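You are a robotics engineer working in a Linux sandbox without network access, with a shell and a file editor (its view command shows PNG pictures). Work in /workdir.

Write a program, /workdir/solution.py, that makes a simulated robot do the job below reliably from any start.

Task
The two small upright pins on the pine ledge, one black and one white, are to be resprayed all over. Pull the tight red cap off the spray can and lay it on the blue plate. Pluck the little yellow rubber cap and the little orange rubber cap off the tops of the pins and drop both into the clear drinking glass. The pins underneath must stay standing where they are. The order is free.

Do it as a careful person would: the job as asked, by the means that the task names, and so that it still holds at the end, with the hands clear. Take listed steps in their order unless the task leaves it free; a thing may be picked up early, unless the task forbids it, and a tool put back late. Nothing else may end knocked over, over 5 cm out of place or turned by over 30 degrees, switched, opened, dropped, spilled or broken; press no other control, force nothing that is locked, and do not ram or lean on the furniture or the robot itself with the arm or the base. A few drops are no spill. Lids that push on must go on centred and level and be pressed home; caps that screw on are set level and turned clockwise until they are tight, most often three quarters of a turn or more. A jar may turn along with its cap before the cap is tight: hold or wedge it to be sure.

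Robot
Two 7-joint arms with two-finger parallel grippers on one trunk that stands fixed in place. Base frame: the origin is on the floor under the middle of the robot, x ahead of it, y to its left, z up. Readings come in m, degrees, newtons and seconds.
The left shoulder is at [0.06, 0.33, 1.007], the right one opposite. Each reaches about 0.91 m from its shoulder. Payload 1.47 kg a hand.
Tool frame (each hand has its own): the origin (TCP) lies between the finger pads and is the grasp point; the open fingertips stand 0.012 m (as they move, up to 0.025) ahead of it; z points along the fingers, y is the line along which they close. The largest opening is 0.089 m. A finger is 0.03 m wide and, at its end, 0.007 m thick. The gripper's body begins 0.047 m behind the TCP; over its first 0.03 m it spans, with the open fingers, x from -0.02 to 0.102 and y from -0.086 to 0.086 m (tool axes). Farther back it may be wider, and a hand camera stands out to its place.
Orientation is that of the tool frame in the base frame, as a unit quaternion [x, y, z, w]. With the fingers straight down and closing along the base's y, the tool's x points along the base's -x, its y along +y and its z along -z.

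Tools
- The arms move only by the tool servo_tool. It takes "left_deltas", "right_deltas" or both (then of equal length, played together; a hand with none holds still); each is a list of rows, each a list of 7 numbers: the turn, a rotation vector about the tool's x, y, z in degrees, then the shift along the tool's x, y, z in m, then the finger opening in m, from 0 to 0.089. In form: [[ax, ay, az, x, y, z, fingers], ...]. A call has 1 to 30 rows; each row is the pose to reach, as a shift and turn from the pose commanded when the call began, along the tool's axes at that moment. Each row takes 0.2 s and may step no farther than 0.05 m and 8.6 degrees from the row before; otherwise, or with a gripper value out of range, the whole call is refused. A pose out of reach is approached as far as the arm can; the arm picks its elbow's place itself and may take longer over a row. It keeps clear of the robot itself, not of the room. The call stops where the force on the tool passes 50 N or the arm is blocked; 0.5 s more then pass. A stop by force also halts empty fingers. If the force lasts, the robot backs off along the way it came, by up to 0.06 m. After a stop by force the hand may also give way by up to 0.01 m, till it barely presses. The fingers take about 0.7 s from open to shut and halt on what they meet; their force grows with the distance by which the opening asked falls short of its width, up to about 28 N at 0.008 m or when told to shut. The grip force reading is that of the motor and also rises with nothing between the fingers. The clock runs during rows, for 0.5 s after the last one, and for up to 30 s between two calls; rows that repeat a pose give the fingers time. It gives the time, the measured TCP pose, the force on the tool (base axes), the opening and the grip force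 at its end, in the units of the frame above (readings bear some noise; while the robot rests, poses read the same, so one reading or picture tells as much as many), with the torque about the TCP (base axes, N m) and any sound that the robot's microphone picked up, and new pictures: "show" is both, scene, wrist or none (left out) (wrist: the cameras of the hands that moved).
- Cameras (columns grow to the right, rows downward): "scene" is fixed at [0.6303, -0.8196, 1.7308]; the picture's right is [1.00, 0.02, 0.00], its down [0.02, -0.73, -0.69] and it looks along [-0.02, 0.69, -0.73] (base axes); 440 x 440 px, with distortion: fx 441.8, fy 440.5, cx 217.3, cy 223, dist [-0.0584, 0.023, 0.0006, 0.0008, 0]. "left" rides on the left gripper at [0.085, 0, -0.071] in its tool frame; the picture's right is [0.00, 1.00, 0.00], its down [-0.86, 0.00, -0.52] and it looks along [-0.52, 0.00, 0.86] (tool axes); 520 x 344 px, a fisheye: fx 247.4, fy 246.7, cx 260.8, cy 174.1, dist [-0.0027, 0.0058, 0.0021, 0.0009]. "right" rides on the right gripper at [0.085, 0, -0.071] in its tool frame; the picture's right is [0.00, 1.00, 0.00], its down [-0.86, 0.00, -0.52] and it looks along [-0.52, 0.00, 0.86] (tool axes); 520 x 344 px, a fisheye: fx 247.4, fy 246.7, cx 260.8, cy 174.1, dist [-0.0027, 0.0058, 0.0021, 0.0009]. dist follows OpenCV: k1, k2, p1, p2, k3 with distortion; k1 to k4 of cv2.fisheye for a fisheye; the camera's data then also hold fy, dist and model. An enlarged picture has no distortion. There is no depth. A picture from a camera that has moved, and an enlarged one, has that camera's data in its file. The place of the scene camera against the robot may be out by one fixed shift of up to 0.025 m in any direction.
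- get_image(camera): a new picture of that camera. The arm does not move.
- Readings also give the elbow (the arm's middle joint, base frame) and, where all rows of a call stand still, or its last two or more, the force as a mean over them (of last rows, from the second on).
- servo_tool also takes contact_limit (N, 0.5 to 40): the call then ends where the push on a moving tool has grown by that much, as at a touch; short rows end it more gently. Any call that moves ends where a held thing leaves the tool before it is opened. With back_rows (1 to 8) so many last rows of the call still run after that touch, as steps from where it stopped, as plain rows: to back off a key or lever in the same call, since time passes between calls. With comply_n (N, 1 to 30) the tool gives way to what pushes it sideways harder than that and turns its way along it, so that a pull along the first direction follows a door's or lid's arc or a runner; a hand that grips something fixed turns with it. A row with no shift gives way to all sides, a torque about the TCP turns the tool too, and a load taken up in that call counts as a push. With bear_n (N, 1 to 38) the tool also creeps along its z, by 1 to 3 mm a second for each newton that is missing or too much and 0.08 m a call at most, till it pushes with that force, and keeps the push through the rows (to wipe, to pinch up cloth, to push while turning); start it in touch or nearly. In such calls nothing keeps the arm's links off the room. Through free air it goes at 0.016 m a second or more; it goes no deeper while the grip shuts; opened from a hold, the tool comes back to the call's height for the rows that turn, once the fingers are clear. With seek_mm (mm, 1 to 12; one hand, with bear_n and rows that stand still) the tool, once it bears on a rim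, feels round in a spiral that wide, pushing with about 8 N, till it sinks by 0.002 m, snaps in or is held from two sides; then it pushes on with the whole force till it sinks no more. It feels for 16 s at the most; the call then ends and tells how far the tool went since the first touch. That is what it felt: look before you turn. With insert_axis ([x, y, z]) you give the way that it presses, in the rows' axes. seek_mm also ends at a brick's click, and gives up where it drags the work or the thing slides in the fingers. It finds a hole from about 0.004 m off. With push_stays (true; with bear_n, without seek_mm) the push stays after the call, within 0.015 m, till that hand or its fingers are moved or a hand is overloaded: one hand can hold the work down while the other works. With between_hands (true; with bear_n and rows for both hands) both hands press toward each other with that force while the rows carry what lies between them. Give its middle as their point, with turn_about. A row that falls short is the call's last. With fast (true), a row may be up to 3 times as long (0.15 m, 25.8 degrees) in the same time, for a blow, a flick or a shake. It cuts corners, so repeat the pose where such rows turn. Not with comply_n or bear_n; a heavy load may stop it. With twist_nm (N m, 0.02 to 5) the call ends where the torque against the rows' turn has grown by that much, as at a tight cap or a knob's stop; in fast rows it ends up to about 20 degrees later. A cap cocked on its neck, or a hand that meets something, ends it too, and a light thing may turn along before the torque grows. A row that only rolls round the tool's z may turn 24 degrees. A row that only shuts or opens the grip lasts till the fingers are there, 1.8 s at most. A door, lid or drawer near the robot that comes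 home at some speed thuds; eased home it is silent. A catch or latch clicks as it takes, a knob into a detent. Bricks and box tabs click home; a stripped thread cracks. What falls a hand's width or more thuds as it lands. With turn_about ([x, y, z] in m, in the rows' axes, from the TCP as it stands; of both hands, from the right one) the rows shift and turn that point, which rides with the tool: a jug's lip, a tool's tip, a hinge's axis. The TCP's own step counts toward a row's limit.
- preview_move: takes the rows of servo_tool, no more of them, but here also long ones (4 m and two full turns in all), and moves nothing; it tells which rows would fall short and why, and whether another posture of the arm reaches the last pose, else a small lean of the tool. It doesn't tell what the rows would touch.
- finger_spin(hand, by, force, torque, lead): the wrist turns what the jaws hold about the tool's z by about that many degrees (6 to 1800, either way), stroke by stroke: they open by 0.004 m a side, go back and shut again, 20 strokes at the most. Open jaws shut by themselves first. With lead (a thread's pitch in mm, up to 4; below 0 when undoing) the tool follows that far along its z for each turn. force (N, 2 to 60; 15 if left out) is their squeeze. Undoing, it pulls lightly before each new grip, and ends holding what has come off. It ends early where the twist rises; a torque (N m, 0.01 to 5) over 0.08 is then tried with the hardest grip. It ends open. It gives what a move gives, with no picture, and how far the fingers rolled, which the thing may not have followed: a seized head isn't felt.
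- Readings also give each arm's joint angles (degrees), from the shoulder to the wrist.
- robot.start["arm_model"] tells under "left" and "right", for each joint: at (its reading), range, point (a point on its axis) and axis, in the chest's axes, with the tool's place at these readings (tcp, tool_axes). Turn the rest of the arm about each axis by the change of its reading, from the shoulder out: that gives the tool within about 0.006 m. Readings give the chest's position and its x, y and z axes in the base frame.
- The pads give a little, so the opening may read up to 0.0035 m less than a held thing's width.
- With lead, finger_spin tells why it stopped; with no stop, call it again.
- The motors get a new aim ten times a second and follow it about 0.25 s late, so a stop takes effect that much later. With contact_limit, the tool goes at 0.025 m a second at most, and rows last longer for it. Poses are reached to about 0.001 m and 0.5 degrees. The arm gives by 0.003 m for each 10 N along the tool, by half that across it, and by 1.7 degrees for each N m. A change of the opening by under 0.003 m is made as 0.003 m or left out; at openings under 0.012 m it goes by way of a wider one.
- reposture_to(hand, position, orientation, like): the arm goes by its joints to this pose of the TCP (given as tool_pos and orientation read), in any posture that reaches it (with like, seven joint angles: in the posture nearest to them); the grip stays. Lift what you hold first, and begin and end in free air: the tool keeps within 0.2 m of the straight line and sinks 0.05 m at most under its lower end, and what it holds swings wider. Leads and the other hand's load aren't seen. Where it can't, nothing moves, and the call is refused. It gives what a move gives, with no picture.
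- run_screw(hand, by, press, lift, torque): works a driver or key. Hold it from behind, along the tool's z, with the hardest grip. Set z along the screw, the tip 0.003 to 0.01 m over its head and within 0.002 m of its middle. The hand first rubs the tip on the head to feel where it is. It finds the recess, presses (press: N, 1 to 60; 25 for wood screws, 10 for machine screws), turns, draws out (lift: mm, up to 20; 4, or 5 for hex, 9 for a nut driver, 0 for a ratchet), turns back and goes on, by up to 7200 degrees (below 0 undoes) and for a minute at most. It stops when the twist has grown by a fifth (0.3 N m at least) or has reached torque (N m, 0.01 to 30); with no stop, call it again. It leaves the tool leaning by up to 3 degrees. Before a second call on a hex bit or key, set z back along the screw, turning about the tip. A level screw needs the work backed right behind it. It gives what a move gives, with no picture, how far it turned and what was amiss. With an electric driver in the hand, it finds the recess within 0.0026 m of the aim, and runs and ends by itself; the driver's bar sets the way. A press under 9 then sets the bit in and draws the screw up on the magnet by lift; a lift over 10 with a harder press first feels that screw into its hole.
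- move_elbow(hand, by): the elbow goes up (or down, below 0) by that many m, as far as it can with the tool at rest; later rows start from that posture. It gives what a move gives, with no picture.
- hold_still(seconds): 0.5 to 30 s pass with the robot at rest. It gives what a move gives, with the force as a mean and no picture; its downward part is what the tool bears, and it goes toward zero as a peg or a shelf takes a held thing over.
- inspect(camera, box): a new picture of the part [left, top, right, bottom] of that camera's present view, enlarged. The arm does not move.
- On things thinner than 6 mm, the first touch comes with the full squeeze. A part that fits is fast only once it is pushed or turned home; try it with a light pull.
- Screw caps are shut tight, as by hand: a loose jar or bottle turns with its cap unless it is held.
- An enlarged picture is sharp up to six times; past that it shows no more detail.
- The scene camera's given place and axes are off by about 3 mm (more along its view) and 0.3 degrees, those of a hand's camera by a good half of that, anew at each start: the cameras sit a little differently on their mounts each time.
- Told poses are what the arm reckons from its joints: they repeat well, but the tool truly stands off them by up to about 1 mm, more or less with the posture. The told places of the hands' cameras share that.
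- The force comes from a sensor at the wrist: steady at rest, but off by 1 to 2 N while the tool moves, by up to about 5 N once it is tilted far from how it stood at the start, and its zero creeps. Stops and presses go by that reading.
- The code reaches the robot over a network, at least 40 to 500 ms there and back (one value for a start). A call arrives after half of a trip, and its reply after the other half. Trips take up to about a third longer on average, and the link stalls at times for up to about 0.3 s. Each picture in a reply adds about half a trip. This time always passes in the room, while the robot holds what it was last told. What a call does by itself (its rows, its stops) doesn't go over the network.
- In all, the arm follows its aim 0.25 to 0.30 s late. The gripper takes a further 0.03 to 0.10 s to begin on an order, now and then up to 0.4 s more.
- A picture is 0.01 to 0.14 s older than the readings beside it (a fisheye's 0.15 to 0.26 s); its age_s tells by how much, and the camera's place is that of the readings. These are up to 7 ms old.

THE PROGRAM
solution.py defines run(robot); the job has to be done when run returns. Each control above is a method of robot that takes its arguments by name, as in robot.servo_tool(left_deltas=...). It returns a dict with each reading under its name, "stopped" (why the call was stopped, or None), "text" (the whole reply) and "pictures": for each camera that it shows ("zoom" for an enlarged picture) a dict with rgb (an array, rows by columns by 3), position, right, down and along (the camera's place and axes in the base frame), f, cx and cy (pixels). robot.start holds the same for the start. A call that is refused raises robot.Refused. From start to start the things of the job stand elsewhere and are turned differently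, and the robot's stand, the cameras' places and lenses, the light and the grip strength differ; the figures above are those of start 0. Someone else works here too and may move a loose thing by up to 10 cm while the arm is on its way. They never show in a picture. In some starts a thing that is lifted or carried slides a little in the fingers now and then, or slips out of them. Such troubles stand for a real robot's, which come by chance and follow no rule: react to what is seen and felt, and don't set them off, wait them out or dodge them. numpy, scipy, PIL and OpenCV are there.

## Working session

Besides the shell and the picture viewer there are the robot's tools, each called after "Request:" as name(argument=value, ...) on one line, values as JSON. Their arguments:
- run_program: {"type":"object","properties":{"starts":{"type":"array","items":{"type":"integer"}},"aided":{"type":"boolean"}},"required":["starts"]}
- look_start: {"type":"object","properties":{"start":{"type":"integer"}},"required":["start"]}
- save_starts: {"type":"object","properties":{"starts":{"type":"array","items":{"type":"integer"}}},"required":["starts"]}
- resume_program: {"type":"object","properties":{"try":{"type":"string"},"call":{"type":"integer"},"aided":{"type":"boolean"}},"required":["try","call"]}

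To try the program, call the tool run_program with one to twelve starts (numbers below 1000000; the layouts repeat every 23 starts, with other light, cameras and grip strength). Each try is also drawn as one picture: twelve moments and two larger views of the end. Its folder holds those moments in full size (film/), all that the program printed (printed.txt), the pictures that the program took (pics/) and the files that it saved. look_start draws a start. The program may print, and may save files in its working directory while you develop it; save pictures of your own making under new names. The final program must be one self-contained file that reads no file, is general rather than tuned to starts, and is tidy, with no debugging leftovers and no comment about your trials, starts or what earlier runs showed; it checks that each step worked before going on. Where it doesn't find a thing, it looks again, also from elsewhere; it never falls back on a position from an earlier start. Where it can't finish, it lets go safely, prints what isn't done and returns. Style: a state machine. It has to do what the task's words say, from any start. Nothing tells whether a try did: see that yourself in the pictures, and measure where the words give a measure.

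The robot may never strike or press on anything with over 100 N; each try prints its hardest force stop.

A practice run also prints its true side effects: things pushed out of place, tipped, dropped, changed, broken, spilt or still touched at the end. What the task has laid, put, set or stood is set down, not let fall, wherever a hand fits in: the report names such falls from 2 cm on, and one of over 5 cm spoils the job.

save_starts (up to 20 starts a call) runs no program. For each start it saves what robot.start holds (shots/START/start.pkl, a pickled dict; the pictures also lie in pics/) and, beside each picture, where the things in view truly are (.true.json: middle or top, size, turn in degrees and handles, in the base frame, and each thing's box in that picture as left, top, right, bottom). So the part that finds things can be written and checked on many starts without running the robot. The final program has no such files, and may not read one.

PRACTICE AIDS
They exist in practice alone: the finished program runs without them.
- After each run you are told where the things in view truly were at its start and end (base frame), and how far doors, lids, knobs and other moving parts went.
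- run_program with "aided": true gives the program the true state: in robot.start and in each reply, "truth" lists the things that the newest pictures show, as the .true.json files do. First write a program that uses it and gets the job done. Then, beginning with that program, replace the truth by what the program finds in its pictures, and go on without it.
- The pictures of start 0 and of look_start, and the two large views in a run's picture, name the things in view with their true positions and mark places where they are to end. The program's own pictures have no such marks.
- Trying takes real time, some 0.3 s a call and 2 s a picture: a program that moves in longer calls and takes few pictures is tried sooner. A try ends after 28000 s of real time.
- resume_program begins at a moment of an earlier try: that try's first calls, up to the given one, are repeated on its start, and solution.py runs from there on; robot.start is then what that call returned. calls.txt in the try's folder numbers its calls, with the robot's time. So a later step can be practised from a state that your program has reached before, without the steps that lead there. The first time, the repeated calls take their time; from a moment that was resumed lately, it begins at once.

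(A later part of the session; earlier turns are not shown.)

```bash
cd /workdir; ls; ls dev runs; wc -l dev/*.py; cat dev/build.sh
```

```text
dev
dump.py
pics
runs
shots
solution.py
start0
dev:
build.sh
col.py
ctl.py
e1.py
e2.py
e3.py
e4.py
e5.py
gripgeo.py
hook.py
kin.py
lg.sh
lib.py
mont.py
ov.py
p0_head.py
p1_plan.py
p2_see.py
p3_job.py
t_ledge.py
t_plan.py
t_wb.py

runs:
003_start0
004_start0
005_start0
006_start0
007_start2
007_start8
007_start9
008_start0
009_start101
009_start102
009_start103
009_start104
009_start105
009_start106
010_start2
010_start3
011_start101
011_start103
011_start107
011_start108
011_start109
011_start110
   19 dev/col.py
   52 dev/ctl.py
   25 dev/e1.py
   20 dev/e2.py
   53 dev/e3.py
   26 dev/e4.py
   28 dev/e5.py
   27 dev/gripgeo.py
   89 dev/hook.py
   41 dev/kin.py
   15 dev/lib.py
   10 dev/mont.py
   23 dev/ov.py
   61 dev/p0_head.py
  540 dev/p1_plan.py
  117 dev/p2_see.py
  487 dev/p3_job.py
    9 dev/t_ledge.py
   36 dev/t_plan.py
   22 dev/t_wb.py
 1700 total
#!/bin/bash
# build.sh truth|see|final
cd /workdir
cat dev/p0_head.py dev/p1_plan.py dev/p2_see.py dev/p3_job.py > solution.py
case $1 in
 truth) echo "USE_TRUTH = True" >> solution.py; cat dev/hook.py >> solution.py;;
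 see) echo "USE_TRUTH = False" >> solution.py; cat dev/hook.py >> solution.py;;
esac
python3 -m py_compile solution.py && rm -rf __pycache__; wc -l solution.py
```

```bash
cd /workdir; cat dev/p0_head.py dev/p1_plan.py
```

```text
"""Uncap a spray can and two masking pins on a pine ledge.

The job is a state machine (class Job, at the end). It rests on three layers:
shapes and planning (where a hand fits and how it gets there), seeing (where
the things are in the hand cameras' pictures) and the hands (moving, gripping).

A pose is [x, y, z, heading, pitch]: the TCP in the base frame (m), then the
heading of the fingers and their dip below the level (degrees), camera on top.
"""
import collections
import contextlib
import functools
import itertools

import cv2
import numpy as np
from scipy import ndimage, sparse
from scipy.sparse.csgraph import dijkstra
from scipy.spatial.transform import Rotation

# Sizes of the things, m.
LEDGE = 0.885                    # height of the ledge's top
CAN_RADIUS = 0.033
CAN_SHOULDER = LEDGE + 0.147     # the red cap's lower rim while it is on
CAN_TOP = LEDGE + 0.179          # the nozzle
LID_HEIGHT = 0.052               # the red cap is called the lid below
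LID_TOP = CAN_SHOULDER + LID_HEIGHT
PIN_RADIUS = 0.012
PIN_TOP = LEDGE + 0.030
CAP_HEIGHT = 0.020               # a rubber cap
GLASS_RADIUS = 0.040
GLASS_TOP = LEDGE + 0.092
PLATE_RADIUS = 0.100
PLATE_WELL = LEDGE + 0.006
PLATE_TOP = LEDGE + 0.020
TUB_TOP = LEDGE + 0.100
REEL_HEIGHT, REEL_RADIUS = 1.425, 0.140

# The robot, m.
SIDE = {"left": 1, "right": -1}
SHOULDER = {hand: np.array([0.06, 0.33 * side, 1.007]) for hand, side in SIDE.items()}
ARM_LENGTH = 0.649               # shoulder to wrist, stretched
WRISTS = np.array([[-0.076 * np.cos(a), 0.076 * np.sin(a), -0.247]
                   for a in np.radians([-90, -60, -30, 0, 30, 60, 90])])
OPEN = 0.089
CAP_OPEN = 0.044                 # opening for a rubber cap

UP = np.array([0.0, 0.0, 1.0, 0.0, 0.0])


class Setback(Exception):
    """A step did not work; the job looks afresh and chooses again."""


class Slip(Setback):
    """A held thing has left the fingers."""

    def __init__(self, thing):
        super().__init__(f"the {thing} slipped out of the fingers")


# ---------------------------------------------------------------- shapes

def axes_of(poses):
    """The tool's axes (as columns) at one pose or many."""
    heading, pitch = np.radians(poses[..., 3]), np.radians(poses[..., 4])
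    z = np.stack([np.cos(heading) * np.cos(pitch), np.sin(heading) * np.cos(pitch), -np.sin(pitch)], -1)
    y = np.stack([np.sin(heading), -np.cos(heading), np.zeros_like(heading)], -1)
    return np.stack([np.cross(y, z), y, z], -1)


def pose_at(point, held_at, heading, pitch):
    """The pose that brings the tool-frame point held_at onto point."""
    pose = np.array([*point, heading, pitch], float)
    pose[:3] -= axes_of(pose) @ held_at
    return pose


def point_at(pose, held_at):
    return pose[:3] + axes_of(pose) @ held_at


def backed(pose, distance):
    """The pose drawn back along the fingers."""
    return pose_at(pose[:3], [0, 0, distance], *pose[3:])


def along(poses, step=0.006, turn=3.0):
    """Evenly spaced poses on the straight lines through the given ones."""
    out = [poses[0][None]]
    for a, b in zip(poses[:-1], poses[1:]):
        count = max(np.linalg.norm(b[:3] - a[:3]) / step, np.linalg.norm(b[3:] - a[3:]) / turn, 1)
        out.append(np.linspace(a, b, int(np.ceil(count)) + 1)[1:])
    return np.vstack(out)


def bearing(hand, place):
    """Heading from the hand's shoulder to a place."""
    dx, dy = np.asarray(place[:2]) - SHOULDER[hand][:2]
    return np.degrees(np.arctan2(dy, dx))


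def spare_reach(hand, poses):
    """How much farther the arm could stretch at each pose."""
    wrists = poses[..., None, :3] + WRISTS @ np.swapaxes(axes_of(poses), -1, -2)
    return ARM_LENGTH - np.linalg.norm(wrists - SHOULDER[hand], axis=-1).min(-1)


class Solid:
    """A box, or a cylinder about its own z, swollen all round by pad."""

    def __init__(self, centre, half, axes=np.eye(3), pad=0.0, cylinder=False):
        self.centre, self.half = np.array(centre, float), np.array(half, float)
        self.axes, self.pad, self.cylinder = np.array(axes, float), pad, cylinder
        self.bound = np.linalg.norm(self.half) + pad
        self._skin = None

    def distance(self, points):
        out = np.abs((points - self.centre) @ self.axes)
        if self.cylinder:
            out = np.stack([np.hypot(out[..., 0], out[..., 1]), out[..., 2]], -1) - self.half[1:]
        else:
            out = out - self.half
        return np.linalg.norm(np.maximum(out, 0), axis=-1) + np.minimum(out.max(-1), 0) - self.pad

    @property
    def skin(self):
        """Points on the surface, before it is swollen."""
        if self._skin is None:
            ticks = [np.linspace(-h, h, int(np.ceil(h / 0.007)) + 1) for h in self.half]
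            points = np.array(list(itertools.product(*ticks)))
            points = points[np.isclose(np.abs(points), self.half).any(1)]
            if self.cylinder:
                flat = points[:, :2]
                flat *= (np.abs(flat).max(1) / (np.linalg.norm(flat, axis=1) + 1e-12))[:, None]
            self._skin = self.centre + points @ self.axes.T
        return self._skin

    def in_room(self, pose):
        """This solid of the tool frame, in the base frame."""
        axes = axes_of(pose)
        return Solid(point_at(pose, self.centre), self.half, axes @ self.axes, self.pad, self.cylinder)

    def in_tool(self, pose):
        """This solid of the base frame, in the tool frame."""
        back = axes_of(pose).T
        return Solid(back @ (self.centre - pose[:3]), self.half, back @ self.axes, self.pad, self.cylinder)


def block(low, high, pad=0.0):
    low, high = np.array(low, float), np.array(high, float)
    return Solid((low + high) / 2, np.abs(high - low) / 2 - pad, pad=pad)


def post(place, radius, bottom, top):
    return Solid([*place[:2], (bottom + top) / 2], [radius, radius, (top - bottom) / 2], cylinder=True)


def rod(a, b, radius):
    a, b = np.array(a, float), np.array(b, float)
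    axes = Rotation.align_vectors([b - a], [[0, 0, 1]])[0].as_matrix()
    return Solid((a + b) / 2, [0, 0, np.linalg.norm(b - a) / 2], axes, pad=radius)


def can_solids(place, capped):
    if capped:
        return [post(place, CAN_RADIUS, LEDGE, LID_TOP)]
    return [post(place, CAN_RADIUS, LEDGE, CAN_SHOULDER + 0.010), post(place, 0.018, CAN_SHOULDER, CAN_TOP)]


# The gripper's body, its camera and every place that the wrist may take, in the tool frame.
BODY = [block([-0.027, -0.052, -0.085], [0.030, 0.052, -0.047], 0.007),
        block([-0.033, -0.052, -0.120], [0.035, 0.052, -0.075], 0.007),
        block([-0.038, -0.050, -0.155], [0.038, 0.050, -0.110], 0.007),
        block([-0.0575, -0.022, -0.120], [-0.033, 0.022, -0.082]),
        Solid([0.0913, 0, -0.0823], [0.013] * 3, Rotation.from_rotvec([0, -0.546, 0]).as_matrix()),
        rod([0.033, 0, -0.125], [0.083, 0, -0.092], 0.006),
        rod([0, 0, -0.150], [0, 0, -0.255], 0.040)]
BODY += [rod(wrist * [0.2, 0.2, 0.92], wrist, 0.044) for wrist in WRISTS]


def fingers(gap):
    tip = np.interp(gap, [0.024, 0.045, 0.066, OPEN], [0.026, 0.0235, 0.0195, 0.013])
    knuckle = np.array([0, np.interp(gap, [0.024, OPEN], [0.054, 0.078]),
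                        np.interp(gap, [0.024, OPEN], [-0.046, -0.066])])
    parts = []
    for mirror in ([1, 1, 1], [1, -1, 1]):
        face = gap / 2
        parts += [block(np.multiply([-0.0155, face, tip - 0.040], mirror),
                        np.multiply([0.0155, face + 0.007, tip], mirror)),
                  block(np.multiply([-0.010, face + 0.007, tip - 0.048], mirror),
                        np.multiply([0.010, face + 0.014, tip - 0.009], mirror)),
                  rod(np.multiply([0, face + 0.010, tip - 0.048], mirror), knuckle * mirror, 0.011)]
    return parts


HANDS = {gap: BODY + fingers(gap) for gap in (0.024, CAP_OPEN, 2 * CAN_RADIUS, OPEN)}


def hand_solids(gap):
    return HANDS[min(HANDS, key=lambda known: abs(known - gap))]


def clearance(poses, parts, solids, enough=0.04):
    """The least room between the parts (tool frame) and the solids at each pose, up to enough."""
    poses = np.atleast_2d(poses)
    origins, axes = poses[:, :3], axes_of(poses)
    room = np.full(len(poses), enough)
    centres = origins[:, None] + np.array([part.centre for part in parts]) @ axes.transpose(0, 2, 1)
    bounds = np.array([part.bound for part in parts])
    for solid in solids:
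        rough = solid.distance(centres) - bounds
        for index in np.argsort(rough.min(0)):
            near = np.flatnonzero(rough[:, index] < np.maximum(room, 0))
            if len(near):
                points = origins[near, None] + parts[index].skin @ axes[near].transpose(0, 2, 1)
                room[near] = np.minimum(room[near], solid.distance(points).min(1) - parts[index].pad)
    return room


# -------------------------------------------------------------- planning

STAND_OFF = 0.09                 # a grasp is approached from this far, along the fingers
LEAST_ROOM = 0.004
LEAST_REACH = 0.008
CAP_HELD_AT = np.array([0.0, 0.0, 0.010])   # a rubber cap's middle in the tool frame
CAN_SHORT = 0.010                # the TCP stays this far short of the can's axis
LID_GRIP = 0.019                 # the TCP lies this far under the lid's top
LID_LIFT = 0.046                 # takes the lid's rim over the nozzle
LID_HOVER = 0.026                # the lid is carried this far above the plate's well
CAN_LIFT = 0.008                 # the can is carried this far above the ledge


def rate(hand, paths, parts, solids):
    """The least room along each of the equally long paths; negative for those out of reach."""
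    paths = np.array(paths)
    reachable = spare_reach(hand, paths).min(1) >= LEAST_REACH
    room = np.full(len(paths), -1.0)
    if reachable.any():
        flat = paths[reachable].reshape(-1, 5)
        room[reachable] = clearance(flat, parts, solids).reshape(-1, paths.shape[1]).min(1)
    return room


def approach(pose):
    return np.linspace(backed(pose, STAND_OFF), pose, 7)


def rise(pose, height):
    return np.linspace(pose, pose + height * UP, 4)


def merit(hand, poses, room, pitch, plenty=0.020):
    """Room counts most, then spare reach, then an easy turn of the wrist."""
    poses = np.array(poses)
    turn = np.abs(poses[:, 3] - [bearing(hand, pose) for pose in poses])
    value = (np.minimum(room, plenty) + 0.15 * np.minimum(spare_reach(hand, poses), 0.03)
             - 6e-5 * turn - 1.2e-4 * np.abs(poses[:, 4] - pitch))
    return np.where(room >= LEAST_ROOM, value, -np.inf)


def best(choices, values, what):
    if not len(values) or not np.isfinite(np.max(values)):
        raise Setback(f"no way to {what}")
    return choices[int(np.argmax(values))]


def plan_cap_grasp(hand, middle, solids, on_pin):
    """A grasp of a rubber cap, on its pin or lying loose."""
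    grasps = [pose_at(middle, CAP_HELD_AT, bearing(hand, middle) + turn, pitch)
              for turn in range(-50, 51, 10) for pitch in range(25, 71, 5)]
    if on_pin:
        grasps = [grasp - 0.003 * UP for grasp in grasps]
    else:
        lowest = [0.016 * np.sin(np.radians(g[4])) + 0.0155 * np.cos(np.radians(g[4])) for g in grasps]
        grasps = [g + max(LEDGE + 0.0055 + drop - middle[2], 0) * UP for g, drop in zip(grasps, lowest)]
    room = np.minimum(rate(hand, [approach(g) for g in grasps], hand_solids(CAP_OPEN), solids),
                      rate(hand, [rise(g, 0.03) for g in grasps], hand_solids(0.024), solids))
    return best(grasps, merit(hand, grasps, room, 42, plenty=0.012), "reach a rubber cap")


def plan_drop(hand, glass, held_at, solids):
    """Where to let go of a rubber cap, as low and as near the glass's middle as can be."""
    heading = bearing(hand, glass)
    outward = np.array([np.cos(np.radians(heading)), np.sin(np.radians(heading))])
    drops, losses = [], []
    for short, height, turn, pitch in itertools.product(
            (0, 0.006, 0.012), (0.033, 0.042), range(-45, 46, 9), range(15, 66, 6)):
        drops.append(pose_at([*(glass - short * outward), GLASS_TOP + height], held_at, heading + turn, pitch))
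        losses.append(0.35 * short + 0.6 * height)
    room = rate(hand, [rise(drop, 0.02) for drop in drops], hand_solids(CAP_OPEN), solids)
    return best(drops, merit(hand, drops, room, 35, plenty=0.014) - losses, "reach over the glass")


def can_grasp(place, height, heading, pitch):
    ahead = np.array([np.cos(np.radians(heading)), np.sin(np.radians(heading))])
    return np.array([*(place - CAN_SHORT * ahead), height, heading, pitch])


def can_grasps(hand, place, turns, solids, top):
    """Grasps of the can's body and the room that each has; the can reaches up to top."""
    grasps = np.array([can_grasp(place, LEDGE + height, bearing(hand, place) + turn, pitch)
                       for height in (0.055, 0.08, 0.10, 0.115, 0.127)
                       for turn in turns for pitch in (6, 12, 17, 22, 26)])
    room = rate(hand, [approach(grasp) for grasp in grasps], hand_solids(OPEN), solids)
    by_can = clearance(grasps, BODY, [post(place, CAN_RADIUS, LEDGE, top)])
    return grasps, np.where(by_can >= 0.002, room, -1.0)


def lid_pulls(place, solids):
    """The right hand's grasps of the lid on the can, their paths and the room that each has."""
    pulls = np.array([pose_at([*place, LID_TOP - LID_GRIP], [0, 0, 0.002], bearing("right", place) + turn, pitch)
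                      for turn in range(-10, 71, 10) for pitch in (34, 42)])
    paths = np.array([np.vstack([approach(pull), rise(pull, LID_LIFT)]) for pull in pulls])
    return pulls, paths, rate("right", paths, hand_solids(OPEN), solids)


def pull_merit(pulls, paths, room, hold):
    """The merit of each pull beside the left hand's hold."""
    other = [part.in_room(hold) for part in hand_solids(2 * CAN_RADIUS)]
    apart = np.full(len(pulls), -1.0)
    usable = room >= LEAST_ROOM
    if usable.any():
        apart[usable] = rate("right", paths[usable], hand_solids(OPEN), other)
    return np.where(apart >= 0.010, merit("right", pulls, room, 38) + np.minimum(apart - 0.022, 0), -np.inf)


def plan_pull(place, solids, hold):
    pulls, paths, room = lid_pulls(place, solids)
    return best(pulls, pull_merit(pulls, paths, room, hold), "reach the red cap")


def plan_uncapping(place, solids, spare=0.006):
    """The left hand's hold on the can and the right hand's grasp of its lid, if both have that room to spare."""
    pulls, paths, pull_room = lid_pulls(place, solids)
    pull_room[(pull_room < spare) | (spare_reach("right", paths).min(1) < LEAST_REACH + spare / 2)] = -1
    if pull_room.max() < 0:
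        return None
    holds, hold_room = can_grasps("left", place, range(-60, 21, 10), solids, LID_TOP + LID_LIFT + 0.02)
    hold_room[(hold_room < spare) | (spare_reach("left", holds) < LEAST_REACH + spare / 2)] = -1
    hold_merit = merit("left", holds, hold_room, 12)
    most = merit("right", pulls, pull_room, 38).max()
    found, found_merit = None, -np.inf
    for index in np.argsort(-hold_merit)[:40]:
        if not hold_merit[index] + most > found_merit:
            break
        value = hold_merit[index] + pull_merit(pulls, paths, pull_room, holds[index])
        if value.max() > found_merit:
            found, found_merit = (holds[index], pulls[value.argmax()]), value.max()
    return found


def can_puts(hand, picks, source, target, turn, solids):
    """For each pick the best pose that stands the can at target, turned by about turn, and its merit."""
    puts, values = [], []
    for extra in (0, -7, 7, -14, 14):
        poses = np.array([pose_at([*target, pick[2]], [*(source - pick[:2]), 0] @ axes_of(pick),
                                  pick[3] + turn + extra, pick[4]) for pick in picks])
        room = rate(hand, [approach(pose) for pose in poses], hand_solids(OPEN), solids)
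        puts.append(poses)
        values.append(merit(hand, poses, room, 22) - 4e-4 * abs(extra))
    return np.array(puts)[np.argmax(values, 0), np.arange(len(picks))], np.max(values, 0)


def plan_can_move(hand, source, target, turn, solids, top):
    """Grasp and set-down poses that take the can from source to target."""
    picks, room = can_grasps(hand, source, range(-40, 41, 10), solids, top)
    picks, room = picks[room >= LEAST_ROOM], room[room >= LEAST_ROOM]
    if not len(picks):
        raise Setback("no way to grasp the can")
    puts, values = can_puts(hand, picks, source, target, turn, solids)
    values += merit(hand, picks, room, 22) + 0.05 * picks[:, 2]
    return best(list(zip(picks, puts)), values, "move the can")


def plan_can_put(hand, pick, source, target, turn, solids):
    return best(*can_puts(hand, [pick], source, target, turn, solids), "set the can down")


def plan_lay(hand, place, load, pitch, solids):
    """The pose that holds the load a little above a place, at the pitch at which it was gripped."""
    heading = bearing(hand, place)
    outward = np.array([np.cos(np.radians(heading)), np.sin(np.radians(heading))])
    below = load.pad - ((load.skin - load.centre) @ axes_of(np.array([0, 0, 0, 0, pitch]))[2]).min()
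    poses, losses = [], []
    for short, turn in itertools.product((0, 0.010, 0.020), range(-50, 51, 10)):
        poses.append(pose_at([*(place - short * outward), PLATE_WELL + below], load.centre, heading + turn, pitch))
        losses.append(0.3 * short)
    paths = [np.vstack([approach(pose), rise(pose, LID_HOVER)]) for pose in poses]
    room = rate(hand, paths, hand_solids(OPEN), solids[1:])
    return best(poses, merit(hand, poses, room, pitch) - losses, "reach the plate") + LID_HOVER * UP


def plan_lid_grasp(hand, lid, solids):
    """A grasp of the lid where it stands or lies: across it, or from end to end."""
    axis = lid.axes[:, 2]
    headings = bearing(hand, lid.centre) + np.arange(-60, 61, 10)
    if abs(axis[2]) < 0.5:
        headings = np.degrees(np.arctan2(axis[1], axis[0])) + np.arange(-270, 271, 90)
        headings = headings[np.abs(headings - bearing(hand, lid.centre)) < 80]
    grasps = [pose_at(lid.centre + [0, 0, 0.008], [0, 0, 0.004], heading, pitch)
              for heading in headings for pitch in range(30, 61, 6)]
    room = rate(hand, [approach(grasp) for grasp in grasps], hand_solids(OPEN), solids)
    return best(grasps, merit(hand, grasps, room, 40, plenty=0.012), "reach the red cap")


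def route(hand, start, goal, gap, solids, load=(), hazard=None):
    """Poses from start to goal that keep clear of the solids.

    The load (solids in the tool frame) travels low and, where it can, keeps
    off the places at which hazard(points) is above zero.
    """
    parts = hand_solids(gap)
    floor = min(start[2], goal[2]) - 1e-6

    def room_at(poses):
        room = clearance(poses, parts, solids)
        if load:
            room = np.minimum(room, clearance(poses, load, solids[1:]))
        return room

    need = min(0.008, room_at(np.array([start, goal])).min() - 0.001)
    reach = min(LEAST_REACH, spare_reach(hand, np.array([start, goal])).min() - 0.002)

    def toll(poses):
        """The cost of a metre of travel at each pose."""
        cost = np.full(len(poses), np.inf)
        open_ = (spare_reach(hand, poses) >= reach) & (poses[:, 2] >= floor) & (poses[:, 0] >= 0.36)
        if open_.any():
            poses = poses[open_]
            room = room_at(poses)
            price = 1 + 6 * ((0.04 - room) / 0.04) ** 2
            if load:
                price += 40 * (poses[:, 2] - floor) + hazard(poses[:, :3] + axes_of(poses) @ load[0].centre)
            cost[open_] = np.where(room >= need, price, np.inf)
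        return cost

    def cost_of(path):
        poses = along(path)
        lengths = np.linalg.norm(np.diff(poses[:, :3], axis=0), axis=1) + 1e-9
        tolls = toll(poses)
        return (lengths * (tolls[1:] + tolls[:-1])).sum() / 2

    direct = np.array([start, goal])
    length = np.linalg.norm(goal[:3] - start[:3])
    if cost_of(direct) <= 1.3 * length + 0.04:
        return direct

    for bulge in (0, 15, -12):
        path = lattice_path(start, goal, bulge, toll)
        if path is not None:
            path = straighten(path, cost_of)
            if np.isfinite(cost_of(path)):
                return path
    if np.isfinite(cost_of(direct)):
        return direct
    raise Setback(f"no free way for the {hand} hand")


def lattice_path(start, goal, bulge, toll, step=0.02):
    """The cheapest path over a lattice; the hand turns by degrees, dipping by bulge more midway."""
    last = np.round((goal[:3] - start[:3]) / step).astype(int)
    if not last.any():
        return None
    low, high = np.minimum(last, 0) - [9, 8, 1], np.maximum(last, 0) + [6, 8, 10]
    shape = tuple(high - low + 1)
    cells = np.indices(shape).reshape(3, -1).T + low
    gone, left = np.linalg.norm(cells, axis=1), np.linalg.norm(cells - last, axis=1)
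    share = gone / (gone + left)
    poses = start + share[:, None] * (goal - start - [*(last * step), 0, 0])
    poses[:, :3] += cells * step
    poses[:, 4] += bulge * np.sin(np.pi * share)
    tolls = np.concatenate([toll(chunk) for chunk in np.array_split(poses, len(poses) // 3000 + 1)])
    number = np.arange(len(poses)).reshape(shape)
    edges = []
    for move in itertools.product((-1, 0, 1), repeat=3):
        if move > (0, 0, 0):
            a = number[tuple(slice(max(-m, 0), n - max(m, 0)) for m, n in zip(move, shape))].ravel()
            b = number[tuple(slice(max(m, 0), n - max(-m, 0)) for m, n in zip(move, shape))].ravel()
            cost = (tolls[a] + tolls[b]) * np.linalg.norm(move)
            free = np.isfinite(cost)
            edges.append((cost[free], a[free], b[free]))
    cost, a, b = map(np.concatenate, zip(*edges))
    graph = sparse.csr_matrix((cost, (a, b)), shape=(len(poses),) * 2)
    first, node = number[tuple(-low)], number[tuple(last - low)]
    _, before = dijkstra(graph, directed=False, indices=first, return_predecessors=True)
    path = [node]
    while path[-1] != first:
        path.append(before[path[-1]])
        if path[-1] < 0:
            return None
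    return poses[path[::-1]]


def straighten(path, cost_of):
    """Cut out the corners of a path wherever the short cut costs no more."""
    costs = [cost_of(path[k:k + 2]) for k in range(len(path) - 1)]
    keep = [0]
    while keep[-1] < len(path) - 1:
        here = keep[-1]
        for there in range(len(path) - 1, here, -1):
            short = cost_of(path[[here, there]]) if there > here + 1 else 0
            if np.isfinite(short) and short <= 1.03 * sum(costs[here:there]):
                keep.append(there)
                break
    return path[keep]


class Room:
    """What is known of the ledge and the things on it."""

    def __init__(self):
        self.front = self.back = self.end = None    # the ledge's edges: x, x and y
        self.tubs = None                            # the row of tubs: front x, back x, right end y
        self.can = self.glass = self.plate = None   # places [x, y]
        self.capped = True
        self.lid = None                             # a Solid, once it lies somewhere
        self.pins = {}                              # colour of the cap: place
        self.caps = {}                              # colour: middle of a cap that stands or lies free
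        self.in_glass = set()                       # colours of the caps seen in the glass

    def place_of(self, thing):
        if thing == "lid":
            return self.can if self.capped else self.lid.centre[:2]
        return self.caps[thing.split()[0]][:2] if thing.endswith("cap") else getattr(self, thing)

    def forget(self, things):
        for thing in things:
            if thing.endswith("cap"):
                self.caps.pop(thing.split()[0], None)
                self.in_glass.discard(thing.split()[0])
            else:
                setattr(self, thing, None)

    def on_pin(self, colour):
        return self.caps[colour][2] > PIN_TOP

    def lid_on_plate(self):
        return (self.lid is not None and self.plate is not None
                and np.linalg.norm(self.lid.centre[:2] - self.plate) < PLATE_RADIUS - CAN_RADIUS - 0.01)

    def solids(self, *without):
        """Everything that a hand must keep clear of; the ledge comes first."""
        things = {"ledge": [block([self.front, self.end, LEDGE - 0.03], [self.back, 1.5, LEDGE])],
                  "rack": [block([self.back, -1.5, LEDGE - 0.3], [self.back + 0.5, 1.5, 2.0]),
                           rod([self.back + 0.025, -1.5, REEL_HEIGHT], [self.back + 0.025, 1.5, REEL_HEIGHT],
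                               REEL_RADIUS)]}
        if self.tubs is not None:
            near, far, end = self.tubs
            things["tubs"] = [block([near, end, LEDGE], [far, 1.5, TUB_TOP])]
        if self.can is not None:
            things["can"] = can_solids(self.can, self.capped)
        if self.glass is not None:
            things["glass"] = [post(self.glass, GLASS_RADIUS, LEDGE, GLASS_TOP)]
        if self.plate is not None:
            things["plate"] = [post(self.plate, PLATE_RADIUS, LEDGE, PLATE_TOP)]
        if self.lid is not None:
            things["lid"] = [self.lid]
        for colour, place in self.pins.items():
            things[colour + " pin"] = [post(place, PIN_RADIUS, LEDGE, PIN_TOP)]
        for colour, middle in self.caps.items():
            things[colour + " cap"] = [post(middle, PIN_RADIUS, middle[2] - 0.011, middle[2] + 0.011)]
        return [solid for name, solids in things.items() if name not in without for solid in solids]

    def inside(self, points):
        """How far the points lie within the ledge's edges."""
        x, y = points[..., 0], points[..., 1]
        return np.minimum(np.minimum(x - self.front, self.back - x), y - self.end)

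    def hazard(self, points):
        """How unwelcome it would be if something fell at these points."""
        risk = 6 * np.clip((0.08 - self.inside(points)) / 0.08, 0, 2)
        for place in self.pins.values():
            risk += 8 * np.clip((0.08 - np.linalg.norm(points[:, :2] - place, axis=1)) / 0.05, 0, 1)
        return risk

    def room_for_can(self, places):
        feet = np.c_[places, np.full(len(places), LEDGE + 0.01)]
        room = np.min([solid.distance(feet) for solid in self.solids("ledge", "can")], 0)
        return np.minimum(room, self.inside(feet) + 0.01) - CAN_RADIUS

    def work_spots(self):
        """Free places for the can, those that both arms reach best coming first."""
        grid = np.array(list(itertools.product(np.arange(self.front + 0.06, self.back - 0.05, 0.025),
                                               np.arange(-0.25, 0.26, 0.02))))
        room = self.room_for_can(grid)
        stretch = np.max([np.linalg.norm(grid - shoulder[:2], axis=1) for shoulder in SHOULDER.values()], 0)
        loss = np.maximum(stretch, 0.72) - 1.5 * np.minimum(room, 0.05)
        if self.can is not None:
            loss += 0.15 * np.linalg.norm(grid - self.can, axis=1)
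        order = np.argsort(loss)
        return grid[order[room[order] >= 0.018]]

    def spots_near(self, home):
        """Free places for the can at and about its home, the nearest first."""
        turns = np.radians(np.arange(0, 360, 45))
        ring = np.c_[np.cos(turns), np.sin(turns)]
        places = home + np.vstack([[0, 0], 0.01 * ring, 0.025 * ring])
        return places[self.room_for_can(places) >= 0.004]
```

```bash
cd /workdir; cat dev/p2_see.py dev/hook.py dev/lib.py
```

```text
# ---------------------------------------------------------------- seeing

class View:
    """A picture and its camera."""

    def __init__(self, picture):
        self.rgb = np.asarray(picture["rgb"])
        self.size = np.array(self.rgb.shape[1::-1])
        self.position = np.array(picture["position"], float)
        self.axes = np.array([picture["right"], picture["down"], picture["along"]], float)
        self.focal = np.array([picture["f"], picture.get("fy", picture["f"])], float)
        self.centre = np.array([picture["cx"], picture["cy"]], float)
        self.angles = np.linspace(0, 1.5, 1500)
        if picture.get("model") == "fisheye":
            self.radii = self.angles * np.polyval([*picture["dist"][::-1], 1], self.angles ** 2)
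        else:
            self.radii = np.tan(self.angles)
        soft = cv2.GaussianBlur(self.rgb.astype(np.float32) / 255, (0, 0), 0.6)
        hue, self.saturation, self.value = cv2.split(cv2.cvtColor(soft, cv2.COLOR_RGB2HSV))
        self.hue = (hue + 60) % 360 - 60

    def pixels(self, points):
        seen = (np.asarray(points, float) - self.position) @ self.axes.T
        aside = np.linalg.norm(seen[..., :2], axis=-1) + 1e-12
        radius = np.interp(np.arctan2(aside, seen[..., 2]), self.angles, self.radii)
        return self.centre + self.focal * seen[..., :2] * (radius / aside)[..., None]

    def rays(self, pixels):
        flat = (pixels - self.centre) / self.focal
        radius = np.linalg.norm(flat, axis=-1, keepdims=True) + 1e-12
        angle = np.interp(radius, self.radii, self.angles)
        return np.concatenate([flat / radius * np.sin(angle), np.cos(angle)], -1) @ self.axes

    def sample(self, image, points):
        """The image's values where the points appear; zero outside the picture."""
        pixels = np.moveaxis(self.pixels(points)[..., ::-1], -1, 0)
        return ndimage.map_coordinates(image.astype(np.float32), pixels, order=1)

    def shows(self, points):
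        pixels = self.pixels(points)
        return ((pixels >= 0) & (pixels <= self.size - 1)).all(-1)

    def pixel_size(self, points):
        """What one pixel spans at these points, m."""
        return np.linalg.norm(np.asarray(points) - self.position, axis=-1) / self.focal[0]

    def tinted(self, low, high, saturation, value=0.08):
        return (self.hue > low) & (self.hue < high) & (self.saturation > saturation) & (self.value > value)

    def pine(self):
        """Where the picture shows pine, judged by the ledge's usual colour in it."""
        chroma = self.saturation * self.value
        likely = self.tinted(30, 58, 0.35)
        likely &= chroma >= np.percentile(chroma[likely], 50) if likely.any() else False
        if not likely.any():
            return likely
        hue, saturation, usual = (np.median(channel[likely]) for channel in (self.hue, self.saturation, chroma))
        return self.tinted(hue - 11, hue + 11, 0.72 * saturation) & (chroma > 0.35 * usual)


class Sight(View):
    """A new picture of a hand's camera, of which parts can be had enlarged."""

    def __init__(self, robot, hand):
        self.robot, self.hand = robot, hand
        super().__init__(robot.get_image(camera=hand)["pictures"][hand])

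    def close_up(self, point, radius):
        half = int(np.clip(radius / self.pixel_size(point), 40, self.size[1] // 2 - 1))
        column, row = np.clip(self.pixels(point), half, self.size - 1 - half).astype(int).tolist()
        box = [column - half, row - half, column + half, row + half]
        return View(self.robot.inspect(camera=self.hand, box=box)["pictures"]["zoom"])


def grid_of(*ticks):
    return np.stack(np.meshgrid(*ticks, indexing="ij"), -1)


def span(ticks, shares):
    """The stretch of ticks over which the shares are mostly high."""
    total = np.cumsum(shares - 0.35)
    last = np.argmax(total - np.minimum.accumulate(total))
    return ticks[np.argmin(total[:last + 1])], ticks[last]


def pine_seen(views, points):
    return np.max([view.sample(view.pine, points) for view in views], 0)


def find_ledge(views):
    """The ledge's front, back and right end."""
    xs, ys = np.arange(0.35, 1.25, 0.004), np.arange(-0.90, 0.10, 0.004)
    patches, _ = ndimage.label(ndimage.binary_opening(pine_seen(views, grid_of(xs, ys, [LEDGE]))[..., 0] > 0.5))
    pine = patches == np.bincount(patches.ravel(), patches.ravel() > 0).argmax()
    front, back = span(xs, pine[:, (ys > -0.25) & (ys < 0.05)].mean(1))
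    if not 0.25 < back - front < 0.42:
        return None
    on_ledge = pine[(xs > front + 0.02) & (xs < back - 0.02)]
    return front, back, span(ys, np.minimum(3 * on_ledge.mean(0), 1))[0]


def find_tubs(views, front, back):
    """The row of tubs: where no camera sees any pine through the space that a tub would fill."""
    xs, ys = np.arange(front, back, 0.004), np.arange(-0.20, 0.70, 0.004)
    pine = pine_seen(views, grid_of(xs, ys, np.linspace(LEDGE + 0.002, TUB_TOP - 0.002, 9))).mean(2)
    row = (ys > 0.40) & (ys < 0.60)
    near, far = span(xs, 1 - 4 * pine[:, row].mean(1))
    if not 0.08 < far - near < 0.2:
        return None
    filled = pine[(xs > near + 0.012) & (xs < far - 0.012)].mean(0) < 0.12
    return near - 0.004, far + 0.004, ys[ndimage.binary_opening(filled, np.ones(18)).argmax()] - 0.008


def observe(room, sight, wanted):
    return set()



# ---- dev hook
import json as _json, time as _time
np.set_printoptions(precision=4, suppress=True, linewidth=170)
_LOG = []
class _Robot:
    def __init__(s, r):
        s._r, s.start, s.Refused = r, r.start, r.Refused; s.truth = r.start.get('truth'); s.n = 0; s.known = {}; s.last = r.start; s.note(s.truth, 0)
    def note(s, truth, t):
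        by = {}
        for th in truth or []: by.setdefault(th['name'], []).append(th)
        for name in ('spray can', 'tumbler', 'side plate', 'lid'):
            if name in by:
                c = np.array(by[name][0]['centre'])
                if name in s.known and np.linalg.norm(c - s.known[name]) > 0.003: _log(f'   MOVED {name} {s.known[name]} -> {c}')
                s.known[name] = c
    def __getattr__(s, name):
        f = getattr(s._r, name)
        def call(**kw):
            r = f(**kw); s.n += 1
            if r.get('pictures') and 'truth' in r:
                s.truth = r['truth']; s.note(s.truth, 0)
            if name == 'servo_tool':
                s.last = r
                h = 'left' if 'left_deltas' in kw else 'right'
                o = 'right' if h == 'left' else 'left'
                _log(f"  #{s.n} t={r['clock']:.1f} {h} n={len(kw[h + '_deltas'])} p={np.array(r[h + '_tool_pos'])} F={r[h + '_contact_force']} gap={r[h + '_finger_gap']} gf={r[h + '_grasp_force']} q={r[h + '_joint angles']} oF={r.get(o + '_contact_force')} op={r.get(o + '_tool_pos')} stop={r['stopped']}")
                extra = [l for l in r['text'].split('\n') if any(w in l for w in ('short', 'sound', 'thud', 'click', 'reach', 'clear of'))]
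                if extra: _log('     TEXT ' + ' | '.join(extra)[:400])
            if name in ('reposture_to', 'move_elbow'): _log(f"  #{s.n} t={r['clock']:.1f} {name} {kw['hand']} q={r[kw['hand'] + '_joint angles']} elbow={r[kw['hand'] + '_elbow']} stop={r['stopped']}")
            if name == 'preview_move' and 'short' in r['text']: _log('     PREVIEW ' + r['text'])
            if r.get('pictures'):
                k = list(r['pictures'])[0]
                _PICS.append(dict(n=s.n, kind=k, position=list(map(float, r['pictures'][k]['position'])), truth=r.get('truth'), state=_STATE[0], gap={h: s.last[h + '_finger_gap'] for h in ('left', 'right')}))
            return r
        return call
_PICS = []; _STATE = ['']
def _log(x): _LOG.append(x)
_R = [None]
def _true_observe(room, sight, wanted):
    T = _R[0].truth; seen = set(); g = lambda n: [t for t in T if t['name'] == n]
    for thing, name in (('can', 'spray can'), ('plate', 'side plate'), ('glass', 'tumbler')):
        if thing in wanted and g(name): setattr(room, thing, np.array(g(name)[0]['centre'][:2])); seen.add(thing)
    if 'lid' in wanted and g('lid'):
        t = g('lid')[0]; seen.add('lid')
        if room.capped: room.can = np.array(t['centre'][:2])
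        else: room.lid = post(t['centre'], CAN_RADIUS, *t['foot_top_z'])
    caps = [np.array(t['centre']) for t in g('masking cap')]
    if not room.pins and len(caps) == 2:
        caps.sort(key=lambda c: c[1]); room.pins = {'orange': caps[0][:2], 'yellow': caps[1][:2]}
    zooms = []
    for col in COLOURS:
        if col + ' cap' not in wanted or col not in room.pins: continue
        for c in list(caps):
            if np.linalg.norm(c[:2] - room.pins[col]) < 0.01 and c[2] > 0.92:
                room.caps[col] = c; seen.add(col + ' cap'); caps = [x for x in caps if x is not c]; zooms.append((c, 0.04))
    for col in COLOURS:
        if col + ' cap' not in wanted or col + ' cap' in seen: continue
        for c in list(caps):
            if c[2] > 0.92 and any(np.linalg.norm(c[:2] - p) < 0.01 for p in room.pins.values()): continue
            if room.glass is not None and np.linalg.norm(c[:2] - room.glass) < 0.04: room.in_glass.add(col); room.caps.pop(col, 0)
            else: room.caps[col] = c
            seen.add(col + ' cap'); caps = [x for x in caps if x is not c]; break
    if _STATE[0] == 'survey' and 'glass' in seen: zooms = zooms[-1:] + [(np.r_[room.glass, 0.94], 0.08)]
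    elif _STATE[0] != 'survey': zooms = []
    for p, r in zooms: sight.close_up(p, r)
    return seen
if USE_TRUTH: observe = _true_observe
def _wrap(name):
    f = getattr(Job, name)
    def g(self):
        _STATE[0] = name; _log(f'== {name} task={self.task} t={_R[0].last["clock"]:.0f} #{_R[0].n}')
        return f(self)
    setattr(Job, name, g)
for _n in 'wake measure_ledge survey choose pluck_cap drop_cap carry_can hold_can pull_lid lay_lid pick_up_lid recover finish'.split(): _wrap(_n)
_close = Job.close_in
def _close_in(self, hand, thing, *a):
    _close(self, hand, thing, *a); _log(f'   at {thing}: {hand.name} {hand.pose}')
Job.close_in = _close_in
_print = print
def print(*a):
    _print(*a); _log('!! ' + ' '.join(map(str, a)))
def run(robot):
    _R[0] = _Robot(robot); job = Job(_R[0])
    try: job.run()
    finally:
        r = job.room; _log(f'ledge {r.front} {r.back} {r.end} tubs {r.tubs}')
        open('log.txt', 'w').write('\n'.join(_LOG) + '\n'); _json.dump(_PICS, open('piclog.json', 'w'))
import json,glob,os,sys,time
exec(''.join(open(f'/workdir/dev/{p}.py').read() for p in('p0_head','p1_plan','p2_see')))
np.set_printoptions(precision=4,suppress=True,linewidth=190)
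def loadpic(f):
    c=json.load(open(f+'.json')); c['rgb']=cv2.imread(f+'.png')[...,::-1]; return c
def run_pics(run):
    """[(log entry, path)] of a run"""
    L=json.load(open(run+'/piclog.json')); F=sorted(f[:-4] for f in glob.glob(run+'/pics/*.png') if not os.path.basename(f).startswith('000_'))
    assert len(L)==len(F),(run,len(L),len(F))
    return list(zip(L,F))
def save(ims,out,cols):
    h=max(i.shape[0] for i in ims); w=max(i.shape[1] for i in ims); rows=(len(ims)+cols-1)//cols
    W=np.zeros((rows*h,cols*w,3),np.uint8)
    for k,i in enumerate(ims): W[k//cols*h:k//cols*h+i.shape[0],k%cols*w:k%cols*w+i.shape[1]]=i
    cv2.imwrite(out,W[...,::-1])
```

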